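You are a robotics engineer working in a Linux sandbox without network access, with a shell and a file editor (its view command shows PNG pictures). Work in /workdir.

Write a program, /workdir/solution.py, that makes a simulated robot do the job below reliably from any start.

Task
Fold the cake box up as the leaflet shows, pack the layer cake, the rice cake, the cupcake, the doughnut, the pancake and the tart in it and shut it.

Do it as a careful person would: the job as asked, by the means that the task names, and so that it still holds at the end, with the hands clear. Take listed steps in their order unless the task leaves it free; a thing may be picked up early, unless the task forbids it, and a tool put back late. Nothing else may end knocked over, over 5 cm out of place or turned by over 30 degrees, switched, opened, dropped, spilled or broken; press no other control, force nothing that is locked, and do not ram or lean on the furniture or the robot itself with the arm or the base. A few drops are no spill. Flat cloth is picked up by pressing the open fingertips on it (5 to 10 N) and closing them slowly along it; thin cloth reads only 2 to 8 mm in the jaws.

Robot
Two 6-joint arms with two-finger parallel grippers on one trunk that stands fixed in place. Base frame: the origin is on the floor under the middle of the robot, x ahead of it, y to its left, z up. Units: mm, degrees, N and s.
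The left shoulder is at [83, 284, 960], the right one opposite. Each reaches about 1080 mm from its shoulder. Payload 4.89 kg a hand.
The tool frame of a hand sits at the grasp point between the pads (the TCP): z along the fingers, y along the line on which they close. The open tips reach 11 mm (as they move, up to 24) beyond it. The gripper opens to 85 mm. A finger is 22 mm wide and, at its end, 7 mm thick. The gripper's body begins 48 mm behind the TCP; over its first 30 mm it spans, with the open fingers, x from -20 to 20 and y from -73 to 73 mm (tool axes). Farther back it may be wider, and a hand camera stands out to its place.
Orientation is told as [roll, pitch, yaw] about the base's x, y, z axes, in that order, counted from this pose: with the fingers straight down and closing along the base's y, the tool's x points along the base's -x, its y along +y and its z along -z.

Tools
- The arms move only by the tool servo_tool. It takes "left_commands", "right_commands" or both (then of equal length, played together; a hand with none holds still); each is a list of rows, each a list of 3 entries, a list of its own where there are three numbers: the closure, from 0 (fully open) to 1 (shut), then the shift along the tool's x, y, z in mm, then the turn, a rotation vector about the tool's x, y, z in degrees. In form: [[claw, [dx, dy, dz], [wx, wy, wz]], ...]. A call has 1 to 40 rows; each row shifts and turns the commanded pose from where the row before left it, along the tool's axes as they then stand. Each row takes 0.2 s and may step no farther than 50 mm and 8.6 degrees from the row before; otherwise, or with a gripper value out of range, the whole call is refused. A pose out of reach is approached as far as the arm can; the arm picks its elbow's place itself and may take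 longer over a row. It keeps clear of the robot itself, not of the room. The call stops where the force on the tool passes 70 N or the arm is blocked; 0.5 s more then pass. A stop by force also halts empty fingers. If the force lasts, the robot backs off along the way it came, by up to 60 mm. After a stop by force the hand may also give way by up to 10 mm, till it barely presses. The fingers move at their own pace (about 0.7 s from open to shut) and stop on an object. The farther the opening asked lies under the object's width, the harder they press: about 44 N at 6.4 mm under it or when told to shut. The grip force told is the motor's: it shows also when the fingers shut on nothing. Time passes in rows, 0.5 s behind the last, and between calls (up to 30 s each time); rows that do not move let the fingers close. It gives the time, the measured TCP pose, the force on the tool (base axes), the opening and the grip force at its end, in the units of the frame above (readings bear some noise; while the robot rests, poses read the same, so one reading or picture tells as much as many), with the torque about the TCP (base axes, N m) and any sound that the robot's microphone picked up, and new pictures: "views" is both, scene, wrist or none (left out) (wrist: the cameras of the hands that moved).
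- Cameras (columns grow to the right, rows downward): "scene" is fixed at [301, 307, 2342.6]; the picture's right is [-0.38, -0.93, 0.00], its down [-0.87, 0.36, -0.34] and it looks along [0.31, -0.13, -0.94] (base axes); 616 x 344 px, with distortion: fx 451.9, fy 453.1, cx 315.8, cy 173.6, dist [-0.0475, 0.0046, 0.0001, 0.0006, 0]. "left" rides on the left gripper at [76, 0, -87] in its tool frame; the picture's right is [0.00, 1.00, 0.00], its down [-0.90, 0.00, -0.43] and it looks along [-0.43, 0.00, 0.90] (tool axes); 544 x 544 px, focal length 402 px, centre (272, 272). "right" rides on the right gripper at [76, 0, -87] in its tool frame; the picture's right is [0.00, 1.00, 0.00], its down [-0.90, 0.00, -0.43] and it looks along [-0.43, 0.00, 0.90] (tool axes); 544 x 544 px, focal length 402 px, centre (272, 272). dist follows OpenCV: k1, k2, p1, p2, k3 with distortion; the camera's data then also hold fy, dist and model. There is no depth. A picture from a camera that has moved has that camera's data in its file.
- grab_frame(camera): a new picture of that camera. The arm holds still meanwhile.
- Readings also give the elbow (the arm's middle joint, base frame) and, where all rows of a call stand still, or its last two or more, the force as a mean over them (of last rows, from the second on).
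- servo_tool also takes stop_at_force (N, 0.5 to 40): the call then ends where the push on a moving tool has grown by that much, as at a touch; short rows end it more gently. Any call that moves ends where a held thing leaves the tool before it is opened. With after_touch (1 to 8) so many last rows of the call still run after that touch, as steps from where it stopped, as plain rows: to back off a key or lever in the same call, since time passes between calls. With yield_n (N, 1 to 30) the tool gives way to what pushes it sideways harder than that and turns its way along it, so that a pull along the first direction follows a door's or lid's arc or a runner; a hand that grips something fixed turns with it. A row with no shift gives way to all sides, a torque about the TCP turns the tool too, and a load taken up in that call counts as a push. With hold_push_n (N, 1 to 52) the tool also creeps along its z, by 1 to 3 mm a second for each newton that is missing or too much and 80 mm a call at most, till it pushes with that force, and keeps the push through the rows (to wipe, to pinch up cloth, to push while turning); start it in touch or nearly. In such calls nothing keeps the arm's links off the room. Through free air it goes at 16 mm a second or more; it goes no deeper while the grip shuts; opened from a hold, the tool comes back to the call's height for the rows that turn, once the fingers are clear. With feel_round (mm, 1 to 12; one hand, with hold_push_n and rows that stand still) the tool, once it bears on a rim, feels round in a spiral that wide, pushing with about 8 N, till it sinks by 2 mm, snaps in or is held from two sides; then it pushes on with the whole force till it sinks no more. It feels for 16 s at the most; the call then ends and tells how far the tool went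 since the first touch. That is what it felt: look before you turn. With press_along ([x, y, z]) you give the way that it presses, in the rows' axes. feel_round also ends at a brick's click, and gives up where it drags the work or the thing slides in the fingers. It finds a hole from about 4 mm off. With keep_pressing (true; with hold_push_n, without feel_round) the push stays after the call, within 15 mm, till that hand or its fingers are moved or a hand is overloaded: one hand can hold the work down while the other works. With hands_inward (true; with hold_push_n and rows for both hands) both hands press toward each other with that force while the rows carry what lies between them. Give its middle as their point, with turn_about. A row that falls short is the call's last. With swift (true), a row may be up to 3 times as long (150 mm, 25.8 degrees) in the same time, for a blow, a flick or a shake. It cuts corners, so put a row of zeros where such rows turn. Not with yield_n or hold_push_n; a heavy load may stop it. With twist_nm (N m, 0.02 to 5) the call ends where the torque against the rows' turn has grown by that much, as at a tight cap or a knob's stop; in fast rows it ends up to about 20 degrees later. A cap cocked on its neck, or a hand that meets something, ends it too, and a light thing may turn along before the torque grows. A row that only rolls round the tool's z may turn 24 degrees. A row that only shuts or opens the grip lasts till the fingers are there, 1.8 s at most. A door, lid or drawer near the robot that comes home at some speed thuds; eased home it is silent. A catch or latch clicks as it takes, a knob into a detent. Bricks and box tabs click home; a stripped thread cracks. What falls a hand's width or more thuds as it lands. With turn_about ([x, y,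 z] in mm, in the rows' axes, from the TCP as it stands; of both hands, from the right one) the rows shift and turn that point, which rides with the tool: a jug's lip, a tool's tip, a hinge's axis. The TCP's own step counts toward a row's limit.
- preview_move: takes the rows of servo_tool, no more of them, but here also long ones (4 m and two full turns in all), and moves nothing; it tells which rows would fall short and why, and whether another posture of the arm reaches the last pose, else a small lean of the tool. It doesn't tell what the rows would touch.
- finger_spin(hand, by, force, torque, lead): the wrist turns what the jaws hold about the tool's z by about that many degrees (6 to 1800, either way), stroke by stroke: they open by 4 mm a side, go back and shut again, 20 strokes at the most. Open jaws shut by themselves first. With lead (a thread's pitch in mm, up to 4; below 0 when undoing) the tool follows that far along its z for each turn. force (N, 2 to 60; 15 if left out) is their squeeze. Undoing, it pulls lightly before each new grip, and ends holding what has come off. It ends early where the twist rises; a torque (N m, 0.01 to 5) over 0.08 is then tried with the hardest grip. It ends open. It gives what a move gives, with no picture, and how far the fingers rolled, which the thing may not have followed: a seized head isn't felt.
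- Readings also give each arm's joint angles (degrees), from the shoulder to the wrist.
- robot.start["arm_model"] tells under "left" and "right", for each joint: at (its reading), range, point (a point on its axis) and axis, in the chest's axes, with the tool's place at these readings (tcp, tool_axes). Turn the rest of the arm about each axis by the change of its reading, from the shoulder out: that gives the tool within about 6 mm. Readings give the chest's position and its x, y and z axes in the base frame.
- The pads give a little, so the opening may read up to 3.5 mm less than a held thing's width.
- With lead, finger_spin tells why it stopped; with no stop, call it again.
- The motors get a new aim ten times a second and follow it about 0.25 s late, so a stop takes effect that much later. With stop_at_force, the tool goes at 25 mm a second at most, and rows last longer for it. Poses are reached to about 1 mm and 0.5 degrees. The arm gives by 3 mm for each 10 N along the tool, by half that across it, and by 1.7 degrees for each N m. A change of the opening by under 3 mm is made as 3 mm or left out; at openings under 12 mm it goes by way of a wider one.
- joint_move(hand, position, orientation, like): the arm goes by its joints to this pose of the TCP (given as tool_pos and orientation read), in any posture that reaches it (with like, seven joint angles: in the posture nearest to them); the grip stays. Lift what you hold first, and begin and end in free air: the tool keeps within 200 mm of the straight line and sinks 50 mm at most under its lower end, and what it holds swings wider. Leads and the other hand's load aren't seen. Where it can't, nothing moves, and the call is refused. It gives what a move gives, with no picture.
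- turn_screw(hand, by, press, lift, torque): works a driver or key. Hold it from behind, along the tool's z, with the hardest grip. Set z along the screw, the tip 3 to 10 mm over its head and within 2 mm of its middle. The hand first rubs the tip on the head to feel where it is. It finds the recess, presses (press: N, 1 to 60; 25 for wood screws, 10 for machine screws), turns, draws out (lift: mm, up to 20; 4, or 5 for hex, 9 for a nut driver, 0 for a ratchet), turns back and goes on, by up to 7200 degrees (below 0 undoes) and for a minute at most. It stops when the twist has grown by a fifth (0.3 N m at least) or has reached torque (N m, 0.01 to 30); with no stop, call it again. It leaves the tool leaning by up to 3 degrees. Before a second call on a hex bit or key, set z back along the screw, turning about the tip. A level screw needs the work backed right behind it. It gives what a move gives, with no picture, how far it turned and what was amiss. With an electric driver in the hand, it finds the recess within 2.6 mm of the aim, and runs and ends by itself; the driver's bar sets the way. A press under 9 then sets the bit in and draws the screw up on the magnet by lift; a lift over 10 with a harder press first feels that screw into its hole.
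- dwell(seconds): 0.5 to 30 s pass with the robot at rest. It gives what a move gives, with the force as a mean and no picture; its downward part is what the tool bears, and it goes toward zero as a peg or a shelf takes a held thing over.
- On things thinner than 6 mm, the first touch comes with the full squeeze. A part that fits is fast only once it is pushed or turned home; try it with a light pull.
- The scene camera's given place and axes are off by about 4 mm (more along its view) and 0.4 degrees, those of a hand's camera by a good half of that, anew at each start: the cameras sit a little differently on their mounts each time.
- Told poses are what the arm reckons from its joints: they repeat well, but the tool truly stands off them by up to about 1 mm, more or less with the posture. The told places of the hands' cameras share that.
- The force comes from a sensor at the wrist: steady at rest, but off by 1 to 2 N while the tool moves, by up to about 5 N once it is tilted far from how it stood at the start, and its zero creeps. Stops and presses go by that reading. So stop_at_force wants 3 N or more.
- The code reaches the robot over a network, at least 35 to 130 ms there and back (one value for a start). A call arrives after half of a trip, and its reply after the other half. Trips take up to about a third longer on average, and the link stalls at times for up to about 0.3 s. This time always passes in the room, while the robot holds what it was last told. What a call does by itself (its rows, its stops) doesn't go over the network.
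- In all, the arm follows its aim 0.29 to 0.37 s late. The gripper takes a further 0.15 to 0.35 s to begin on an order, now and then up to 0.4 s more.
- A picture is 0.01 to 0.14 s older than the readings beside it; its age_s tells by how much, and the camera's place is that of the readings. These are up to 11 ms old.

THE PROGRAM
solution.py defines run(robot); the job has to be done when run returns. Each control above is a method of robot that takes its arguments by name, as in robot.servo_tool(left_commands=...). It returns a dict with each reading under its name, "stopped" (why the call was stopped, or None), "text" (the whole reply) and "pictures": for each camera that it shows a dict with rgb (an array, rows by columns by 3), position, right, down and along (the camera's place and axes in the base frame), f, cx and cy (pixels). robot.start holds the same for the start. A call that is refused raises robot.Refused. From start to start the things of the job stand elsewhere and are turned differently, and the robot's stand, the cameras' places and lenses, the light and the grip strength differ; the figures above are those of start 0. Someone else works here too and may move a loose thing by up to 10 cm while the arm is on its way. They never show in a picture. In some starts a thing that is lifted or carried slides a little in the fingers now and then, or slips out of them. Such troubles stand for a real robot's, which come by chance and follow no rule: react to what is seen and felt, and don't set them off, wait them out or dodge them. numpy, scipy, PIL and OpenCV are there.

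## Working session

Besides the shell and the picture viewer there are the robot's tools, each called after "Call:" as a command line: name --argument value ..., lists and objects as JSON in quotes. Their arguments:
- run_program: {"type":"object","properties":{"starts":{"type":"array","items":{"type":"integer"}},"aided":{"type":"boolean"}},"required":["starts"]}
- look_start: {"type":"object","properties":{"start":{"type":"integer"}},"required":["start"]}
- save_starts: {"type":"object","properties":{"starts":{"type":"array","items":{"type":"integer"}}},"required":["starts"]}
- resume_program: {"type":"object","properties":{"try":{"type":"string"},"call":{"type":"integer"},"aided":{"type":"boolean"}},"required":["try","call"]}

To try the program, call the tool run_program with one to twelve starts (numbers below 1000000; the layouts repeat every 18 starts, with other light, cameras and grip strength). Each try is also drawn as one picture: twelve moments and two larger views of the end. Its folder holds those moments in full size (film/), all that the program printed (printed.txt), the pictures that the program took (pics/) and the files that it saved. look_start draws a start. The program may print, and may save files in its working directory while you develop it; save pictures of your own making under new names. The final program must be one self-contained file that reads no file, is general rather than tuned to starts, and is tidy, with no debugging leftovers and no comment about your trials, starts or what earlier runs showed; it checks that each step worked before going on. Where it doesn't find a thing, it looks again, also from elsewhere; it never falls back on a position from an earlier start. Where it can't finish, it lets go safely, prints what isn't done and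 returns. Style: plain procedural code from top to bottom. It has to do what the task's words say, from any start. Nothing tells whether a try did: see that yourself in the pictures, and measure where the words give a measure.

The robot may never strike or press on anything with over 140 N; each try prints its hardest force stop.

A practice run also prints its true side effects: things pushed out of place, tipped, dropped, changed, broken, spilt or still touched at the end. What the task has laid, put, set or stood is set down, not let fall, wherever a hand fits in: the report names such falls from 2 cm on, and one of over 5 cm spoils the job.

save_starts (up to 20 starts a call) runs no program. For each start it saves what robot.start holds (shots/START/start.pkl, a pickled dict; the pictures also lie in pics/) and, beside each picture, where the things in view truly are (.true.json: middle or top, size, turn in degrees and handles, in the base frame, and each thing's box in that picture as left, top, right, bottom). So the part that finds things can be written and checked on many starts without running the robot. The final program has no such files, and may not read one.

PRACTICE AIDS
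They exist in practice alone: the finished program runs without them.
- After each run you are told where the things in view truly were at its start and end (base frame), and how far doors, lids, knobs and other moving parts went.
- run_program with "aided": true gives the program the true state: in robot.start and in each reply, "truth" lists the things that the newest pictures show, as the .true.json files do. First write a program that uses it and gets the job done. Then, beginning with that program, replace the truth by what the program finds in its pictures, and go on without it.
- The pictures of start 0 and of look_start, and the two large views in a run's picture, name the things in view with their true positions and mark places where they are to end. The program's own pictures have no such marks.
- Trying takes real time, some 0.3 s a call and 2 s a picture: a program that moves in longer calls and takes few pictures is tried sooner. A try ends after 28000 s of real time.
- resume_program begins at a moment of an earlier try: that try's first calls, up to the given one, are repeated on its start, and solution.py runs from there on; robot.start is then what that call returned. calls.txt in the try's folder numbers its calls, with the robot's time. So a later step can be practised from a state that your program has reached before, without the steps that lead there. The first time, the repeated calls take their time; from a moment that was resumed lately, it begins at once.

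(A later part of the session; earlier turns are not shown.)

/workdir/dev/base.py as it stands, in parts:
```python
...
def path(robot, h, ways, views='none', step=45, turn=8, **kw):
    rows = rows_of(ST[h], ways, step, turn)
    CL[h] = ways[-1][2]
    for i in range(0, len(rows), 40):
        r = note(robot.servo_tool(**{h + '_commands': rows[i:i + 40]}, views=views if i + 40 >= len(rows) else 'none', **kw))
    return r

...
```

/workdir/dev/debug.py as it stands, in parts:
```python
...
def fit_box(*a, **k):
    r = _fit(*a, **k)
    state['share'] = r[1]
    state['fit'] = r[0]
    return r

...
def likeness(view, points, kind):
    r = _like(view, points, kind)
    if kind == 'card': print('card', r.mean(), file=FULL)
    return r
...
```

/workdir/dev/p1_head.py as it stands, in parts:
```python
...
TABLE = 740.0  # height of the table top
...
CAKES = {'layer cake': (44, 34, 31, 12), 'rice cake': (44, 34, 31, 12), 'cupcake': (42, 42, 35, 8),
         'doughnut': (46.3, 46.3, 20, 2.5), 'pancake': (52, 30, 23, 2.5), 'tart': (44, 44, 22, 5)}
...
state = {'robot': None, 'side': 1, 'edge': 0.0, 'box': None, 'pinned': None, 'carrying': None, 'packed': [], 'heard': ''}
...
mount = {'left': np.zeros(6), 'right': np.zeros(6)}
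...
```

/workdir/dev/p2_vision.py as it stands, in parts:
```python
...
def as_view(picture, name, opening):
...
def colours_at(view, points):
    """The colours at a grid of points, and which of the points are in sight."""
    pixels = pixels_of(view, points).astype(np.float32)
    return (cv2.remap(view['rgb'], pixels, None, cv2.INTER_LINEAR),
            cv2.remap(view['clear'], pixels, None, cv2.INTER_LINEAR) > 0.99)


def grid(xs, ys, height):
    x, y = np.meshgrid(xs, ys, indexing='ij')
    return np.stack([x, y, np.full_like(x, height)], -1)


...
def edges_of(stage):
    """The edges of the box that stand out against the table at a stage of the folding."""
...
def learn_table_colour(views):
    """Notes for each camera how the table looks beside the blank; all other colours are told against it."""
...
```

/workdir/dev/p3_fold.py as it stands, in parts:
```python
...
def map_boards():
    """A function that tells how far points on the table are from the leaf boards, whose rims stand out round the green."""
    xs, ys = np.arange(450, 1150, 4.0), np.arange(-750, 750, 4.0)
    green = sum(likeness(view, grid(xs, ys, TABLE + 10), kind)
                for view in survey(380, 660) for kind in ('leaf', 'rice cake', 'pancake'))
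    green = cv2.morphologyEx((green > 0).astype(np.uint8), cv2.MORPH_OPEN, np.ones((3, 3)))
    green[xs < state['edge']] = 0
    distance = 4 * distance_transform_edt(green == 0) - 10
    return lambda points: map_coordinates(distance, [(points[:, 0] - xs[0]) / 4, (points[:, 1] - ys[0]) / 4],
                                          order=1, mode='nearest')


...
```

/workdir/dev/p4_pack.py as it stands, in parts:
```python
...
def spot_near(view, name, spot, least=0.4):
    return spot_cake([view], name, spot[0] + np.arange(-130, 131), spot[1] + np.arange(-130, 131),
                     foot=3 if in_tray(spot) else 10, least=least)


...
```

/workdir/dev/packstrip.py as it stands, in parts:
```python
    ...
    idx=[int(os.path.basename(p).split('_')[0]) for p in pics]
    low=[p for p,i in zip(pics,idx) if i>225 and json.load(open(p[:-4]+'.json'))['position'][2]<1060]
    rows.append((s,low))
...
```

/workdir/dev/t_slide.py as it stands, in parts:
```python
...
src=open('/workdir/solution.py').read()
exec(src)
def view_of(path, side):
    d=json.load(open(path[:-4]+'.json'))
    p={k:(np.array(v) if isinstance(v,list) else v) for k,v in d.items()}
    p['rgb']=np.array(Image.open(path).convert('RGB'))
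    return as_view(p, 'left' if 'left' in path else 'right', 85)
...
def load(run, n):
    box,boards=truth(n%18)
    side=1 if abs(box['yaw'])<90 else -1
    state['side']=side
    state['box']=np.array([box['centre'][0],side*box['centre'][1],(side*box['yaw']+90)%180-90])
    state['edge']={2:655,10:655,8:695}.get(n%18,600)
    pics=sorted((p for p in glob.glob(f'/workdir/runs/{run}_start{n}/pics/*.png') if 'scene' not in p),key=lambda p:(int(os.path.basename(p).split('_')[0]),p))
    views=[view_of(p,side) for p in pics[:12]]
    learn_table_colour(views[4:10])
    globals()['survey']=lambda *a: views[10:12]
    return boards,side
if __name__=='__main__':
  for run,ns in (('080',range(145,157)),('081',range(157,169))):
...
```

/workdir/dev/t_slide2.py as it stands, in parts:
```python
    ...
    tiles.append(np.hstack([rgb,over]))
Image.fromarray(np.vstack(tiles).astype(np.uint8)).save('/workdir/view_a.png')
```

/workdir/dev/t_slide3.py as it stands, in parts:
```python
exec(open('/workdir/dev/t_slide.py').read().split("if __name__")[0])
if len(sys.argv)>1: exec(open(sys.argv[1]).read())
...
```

View /workdir/view_strip.png

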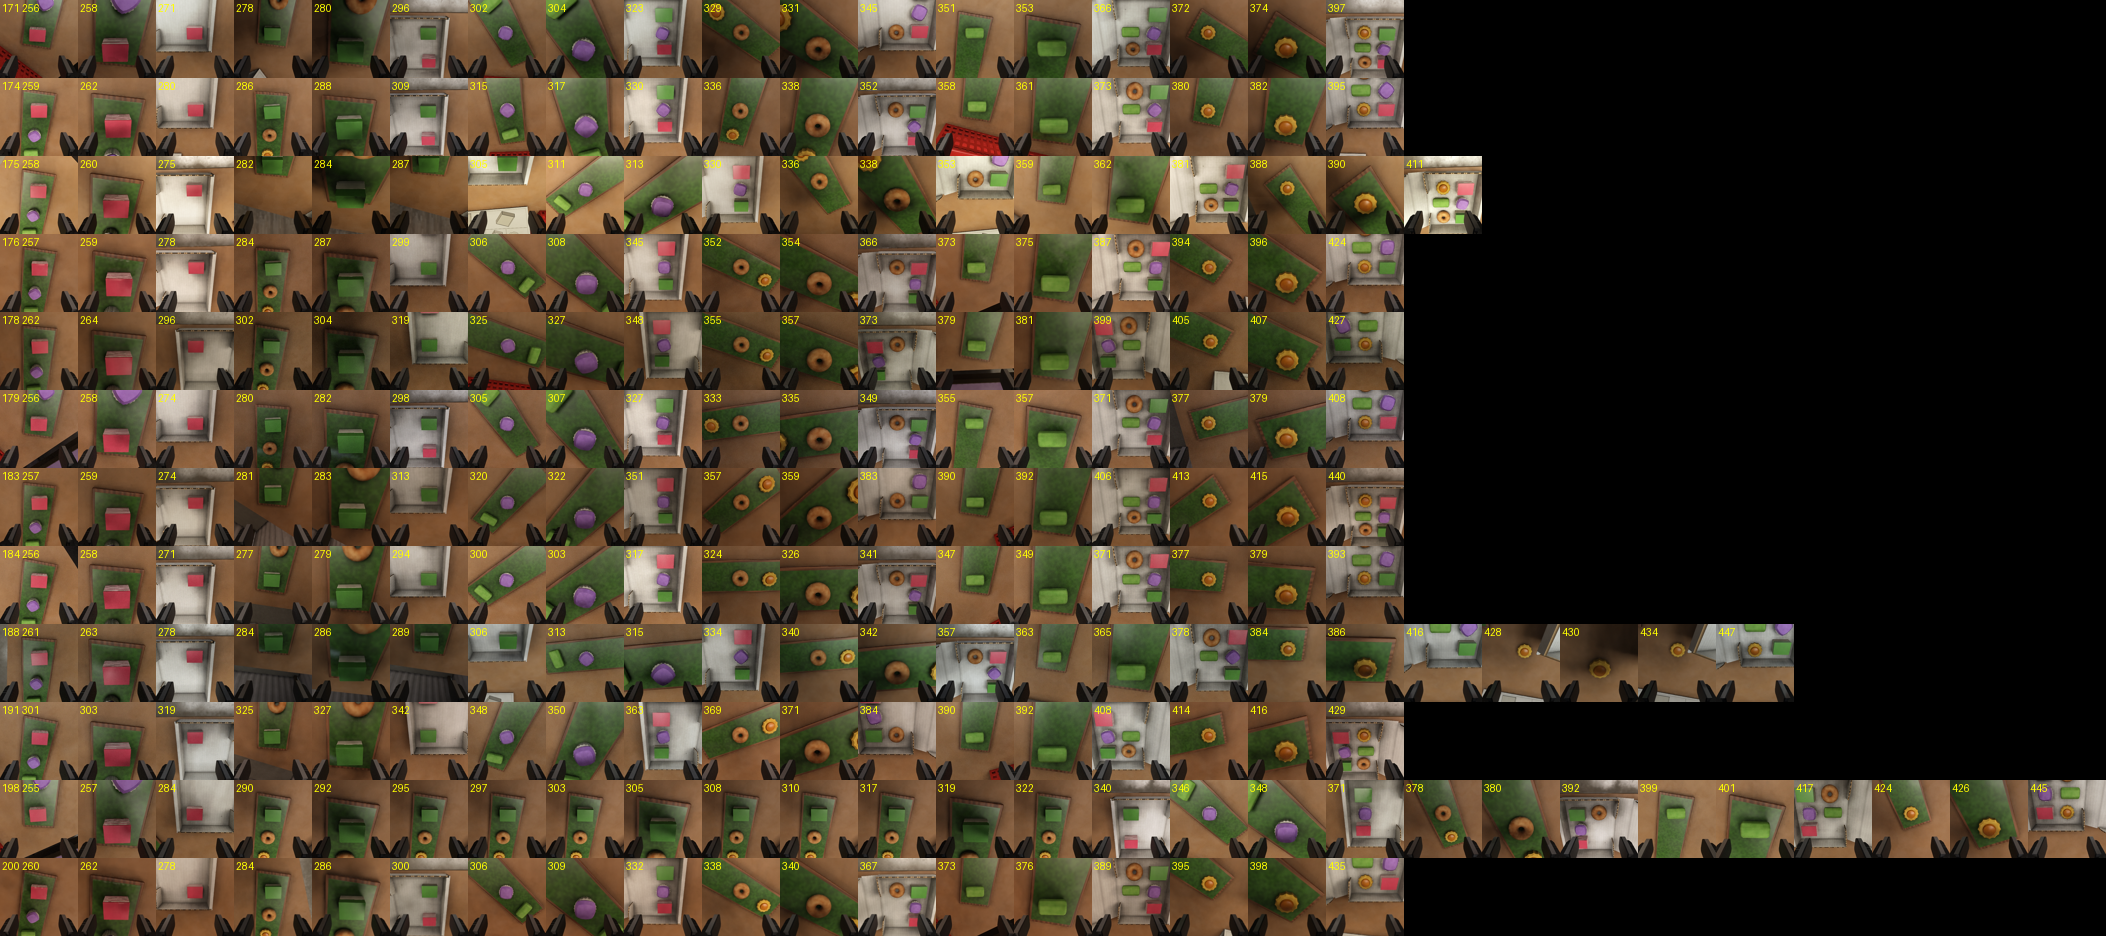

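View /workdir/view_montage.png

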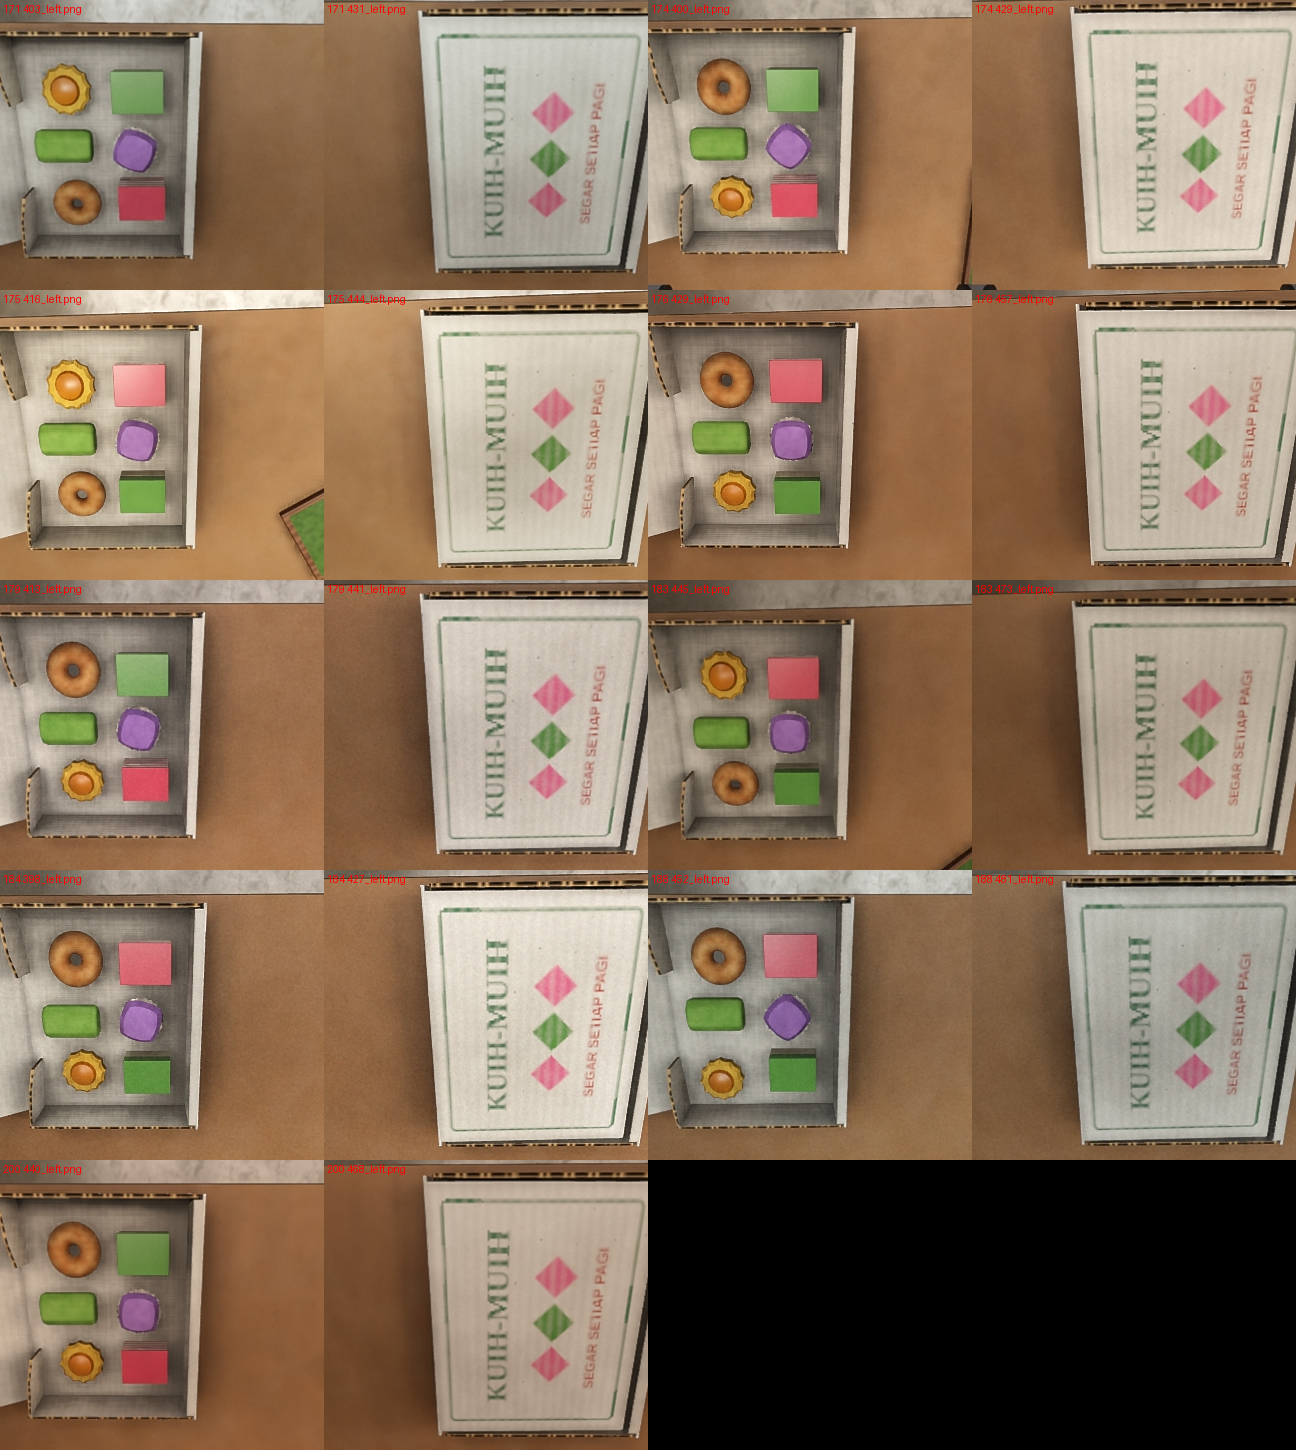

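```bash
cd /workdir && cat > dev/t_rice.py <<'E'
exec(open('/workdir/dev/t_slide.py').read().split("if __name__")[0])
import inspect
run,n='083',198
boards,side=load(run,n)
pics=sorted((p for p in glob.glob(f'/workdir/runs/{run}_start{n}/pics/*.png') if 'scene' not in p),key=lambda p:(int(os.path.basename(p).split('_')[0]),p))
views=[view_of(p,side) for p in pics[4:10]]
state['box'],share=fit_box(views,edges_of('flat'),state['box'],calibrate=True); learn_table_colour(views)
print(state['box'],share,mount,table_colour)
state['box']=np.array([708,-61,1.])
spot=np.array([758,-331.,0]); tiles=[]
for p in pics:
    i=int(os.path.basename(p).split('_')[0])
    if 289<=i<=323 and json.load(open(p[:-4]+'.json'))['position'][2]<1060:
        d=json.load(open(p[:-4]+'.json'))
        q={k:(np.array(v) if isinstance(v,list) else v) for k,v in d.items()}; q['rgb']=np.array(Image.open(p).convert('RGB'))
        v=as_view(q,'left' if 'left' in p else 'right',60)
        print(i,d['position'],spot_near(v,'rice cake',spot), [l for l in (0.2,0.3,0.4,0.5,0.6,0.7,0.8) if spot_near(v,'rice cake',spot,l) is not None][-1:])
        g=grid(spot[0]+np.arange(-70,70.),spot[1]+np.arange(-70,70.),TABLE+40)
        c,_=colours_at(v,g); l=likeness(v,g,'rice cake')
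        tiles.append(np.vstack([np.clip(c*1.8,0,255),np.dstack([l*255]*3)]))
Image.fromarray(np.hstack(tiles).astype(np.uint8)).save('/workdir/view_a.png')
E
python3 dev/t_rice.py
```

```text
[841.71866648   8.53513669  17.28414654] 0.9788359788359788 {'left': array([-0.70519204, -2.3280432 ,  5.10682764, -0.19782485,  0.07953209,
       -0.07335697]), 'right': array([ 0.58783203,  0.06329249, -1.15098133,  0.21427336, -0.24460154,
        0.226967  ])} {'left': array([148.05588 , 109.085396,  71.132835], dtype=float32), 'right': array([143.26094 , 102.7646  ,  69.081955], dtype=float32)}
290 [700.8, -380.2, 1005.8] [ 759. -330.  129.] [0.8]
292 [700.7, -379.3, 908.3] None [0.2]
295 [700.7, -379.2, 1006.3] None [0.3]
297 [700.9, -379.2, 1006.1] None [0.3]
303 [700.9, -378.9, 1006.5] [ 759. -329.  129.] [0.7]
305 [701.2, -377.0, 908.6] None [0.3]
308 [701.0, -377.9, 1006.6] None [0.3]
310 [701.2, -377.9, 1006.4] [ 759. -330.  129.] [0.7]
317 [700.7, -379.4, 1006.9] [ 759. -330.  129.] [0.5]
319 [700.4, -379.0, 909.2] None [0.2]
322 [700.1, -379.2, 1007.3] [ 759. -330.  129.] [0.6]
```

View /workdir/view_a.png

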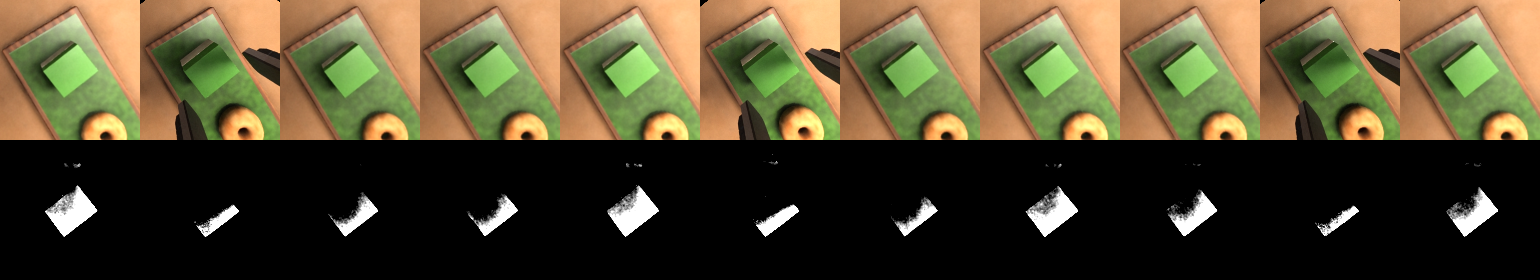

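```bash
cd /workdir && nproc && cat > dev/t_gain.py <<'E'
s=open('/workdir/dev/t_slide.py').read().split("if __name__")[0]
s=s.replace("exec(src)","exec(src.replace('    return best[1]\\n\\n\\n# ----', '    state[\"score\"]=best[0]\\n    return best[1]\\n\\n\\n# ----'))")
exec(s)
import pickle
from multiprocessing import Pool
cv2.setNumThreads(1)
def job(a):
    run,n=a
    for k in mount: mount[k]=np.zeros(6)
    boards,side=load(run,n)
    T={}
    for c in ('scene','left','right'):
        for t in json.load(open(f'/workdir/shots/{n%18}/pics/000_{c}.true.json'))['things']: T[t['name']]=t
    pics=sorted((p for p in glob.glob(f'/workdir/runs/{run}_start{n}/pics/*.png') if 'scene' not in p),key=lambda p:(int(os.path.basename(p).split('_')[0]),p))
    views=[view_of(p,side) for p in pics[4:10]]
    state['box'],share=fit_box(views,edges_of('flat'),state['box'],calibrate=True); learn_table_colour(views)
    state['box']=np.array([707,-70,0.]); out=[]; order=list(CAKES)
    for p in pics:
        i=int(os.path.basename(p).split('_')[0]); d=json.load(open(p[:-4]+'.json'))
        if i<225 or d['position'][2]>1060: continue
        q={k:(np.array(v) if isinstance(v,list) else v) for k,v in d.items()}; q['rgb']=np.array(Image.open(p).convert('RGB'))
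        v=as_view(q,'left' if 'left' in p else 'right',60)
        # TCP's line
        ax=v['axes']; z=-0.43*ax[:,1]+0.9*ax[:,2]; x=-0.9*ax[:,1]-0.43*ax[:,2]
        tcp=v['position']-76*x+87*z
        pos={m:np.array(T[m]['centre'][:2])*[1,side] for m in CAKES if m in T}
        name=min(pos,key=lambda m:np.linalg.norm(pos[m]-tcp[:2]))
        if np.linalg.norm(pos[name]-tcp[:2])>45: continue
        tests=[(name,True)]+[(m,False) for m in pos if order.index(m)<order.index(name) and np.linalg.norm(pos[m]-pos[name])<200 and m=='rice cake']
        if name=='pancake': tests.append(('rice cake',False))
        if name=='tart': tests.append(('pancake',False))
        for m,there in tests:
            r=[]
            centre=pos[name] if np.linalg.norm(pos[m]-pos[name])>200 else pos[m]
            for gain in (1,1.25,1.55):
                sp=spot_near(dict(v,rgb=v['rgb']*gain),m,np.append(centre,0),-1)
                r.append((state['score'],*(sp[:2]-pos[m]),(sp[2]-side*T[m]['yaw'])%180-90))
            out.append((run,n,i,m,there,tcp[2]<860,np.array(r)))
    return out
jobs=[(os.path.basename(d).split('_start')[0],int(d.split('_start')[1])) for d in sorted(glob.glob('/workdir/runs/08[0-3]_start*'))]
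with Pool(os.cpu_count()) as P: res=sum(P.map(job,jobs,1),[])
pickle.dump(res,open('/tmp/gain.pkl','wb')); print(len(res))
E
time python3 dev/t_gain.py; cat > /tmp/ev.py <<'E'
import pickle,numpy as np
res=pickle.load(open('/tmp/gain.pkl','rb'))
for m in ('layer cake','rice cake','cupcake','doughnut','pancake','tart'):
  for low in (False,True):
    R=np.array([r[6] for r in res if r[3]==m and r[4] and r[5]==low])
    line='%-10s low=%d n=%d '%(m,low,len(R))
    for k in (1,2,3):
        b=R[np.arange(len(R)),R[:,:k,0].argmax(1)]
        e=np.hypot(b[:,1],b[:,2]); ok=b[:,0]>0.4
        line+='| min%.2f p10 %.2f miss%2d e50 %.1f e90 %.1f >4:%d '%(b[:,0].min(),np.percentile(b[:,0],10),(~ok).sum(),np.median(e[ok]),np.percentile(e[ok],90),(e[ok]>4).sum())
    print(line)
for m in ('rice cake','pancake'):
    R=np.array([r[6] for r in res if r[3]==m and not r[4]])
    print('absent',m,len(R),[(R[:,k,0].max().round(2),int((R[:,k,0]>0.4).sum())) for k in range(3)])
E
python3 /tmp/ev.py
```

```text
2
1014
layer cake low=0 n=50 | min0.95 p10 0.95 miss 0 e50 1.4 e90 2.3 >4:3 | min0.95 p10 0.95 miss 0 e50 1.4 e90 2.3 >4:3 | min0.95 p10 0.95 miss 0 e50 1.4 e90 2.3 >4:3 
layer cake low=1 n=49 | min0.75 p10 0.88 miss 0 e50 1.4 e90 3.7 >4:4 | min0.82 p10 0.89 miss 0 e50 1.4 e90 3.7 >4:4 | min0.88 p10 0.89 miss 0 e50 1.4 e90 3.7 >4:4 
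rice cake  low=0 n=68 | min0.31 p10 0.59 miss 3 e50 1.4 e90 2.2 >4:3 | min0.68 p10 0.85 miss 0 e50 1.4 e90 2.2 >4:3 | min0.68 p10 0.85 miss 0 e50 1.4 e90 2.2 >4:3 
rice cake  low=1 n=50 | min-0.05 p10 0.26 miss14 e50 1.4 e90 8.7 >4:6 | min0.31 p10 0.46 miss 3 e50 1.4 e90 5.8 >4:8 | min0.34 p10 0.58 miss 1 e50 1.4 e90 5.0 >4:6 
cupcake    low=0 n=48 | min0.91 p10 0.91 miss 0 e50 1.0 e90 2.8 >4:1 | min0.91 p10 0.91 miss 0 e50 1.0 e90 2.8 >4:1 | min0.91 p10 0.91 miss 0 e50 1.0 e90 2.8 >4:1 
cupcake    low=1 n=48 | min0.68 p10 0.87 miss 0 e50 2.0 e90 3.2 >4:2 | min0.76 p10 0.88 miss 0 e50 1.7 e90 3.2 >4:2 | min0.83 p10 0.88 miss 0 e50 1.7 e90 3.2 >4:1 
doughnut   low=0 n=51 | min0.02 p10 0.92 miss 1 e50 1.0 e90 4.0 >4:5 | min0.02 p10 0.95 miss 1 e50 1.0 e90 4.0 >4:5 | min0.02 p10 0.95 miss 1 e50 1.0 e90 4.0 >4:5 
doughnut   low=1 n=49 | min0.58 p10 0.69 miss 0 e50 2.0 e90 4.4 >4:6 | min0.71 p10 0.86 miss 0 e50 1.4 e90 4.2 >4:7 | min0.82 p10 0.91 miss 0 e50 1.4 e90 3.9 >4:5 
pancake    low=0 n=53 | min0.89 p10 0.92 miss 0 e50 1.4 e90 3.8 >4:4 | min0.89 p10 0.92 miss 0 e50 1.4 e90 3.8 >4:4 | min0.89 p10 0.92 miss 0 e50 1.4 e90 3.8 >4:4 
pancake    low=1 n=49 | min0.36 p10 0.78 miss 1 e50 1.4 e90 4.1 >4:5 | min0.79 p10 0.91 miss 0 e50 1.4 e90 3.7 >4:4 | min0.88 p10 0.92 miss 0 e50 1.4 e90 3.7 >4:4 
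tart       low=0 n=50 | min0.79 p10 0.84 miss 0 e50 1.4 e90 2.9 >4:4 | min0.83 p10 0.85 miss 0 e50 1.4 e90 2.9 >4:4 | min0.83 p10 0.85 miss 0 e50 1.4 e90 2.9 >4:4 
tart       low=1 n=49 | min0.57 p10 0.66 miss 0 e50 2.2 e90 3.7 >4:4 | min0.64 p10 0.72 miss 0 e50 2.2 e90 3.9 >4:5 | min0.69 p10 0.75 miss 0 e50 2.2 e90 4.3 >4:6 
absent rice cake 301 [(np.float64(0.45), 9), (np.float64(0.53), 33), (np.float64(0.58), 77)]
absent pancake 99 [(np.float64(-0.02), 0), (np.float64(0.11), 0), (np.float64(0.4), 0)]
real	6m54.872s
user	13m36.420s
sys	0m0.720s
```

```bash
cd /workdir; ls; wc -l solution.py; cmp solution.py good082/solution.py && echo same
```

```text
dev
good054
good056
good061
good063
good065
good071
good075
good080
good082
old
pics
runs
shots
solution.py
start0
view_a.png
view_montage.png
view_strip.png
view_strip_a.png
view_strip_b.png
1162 solution.py
same
```

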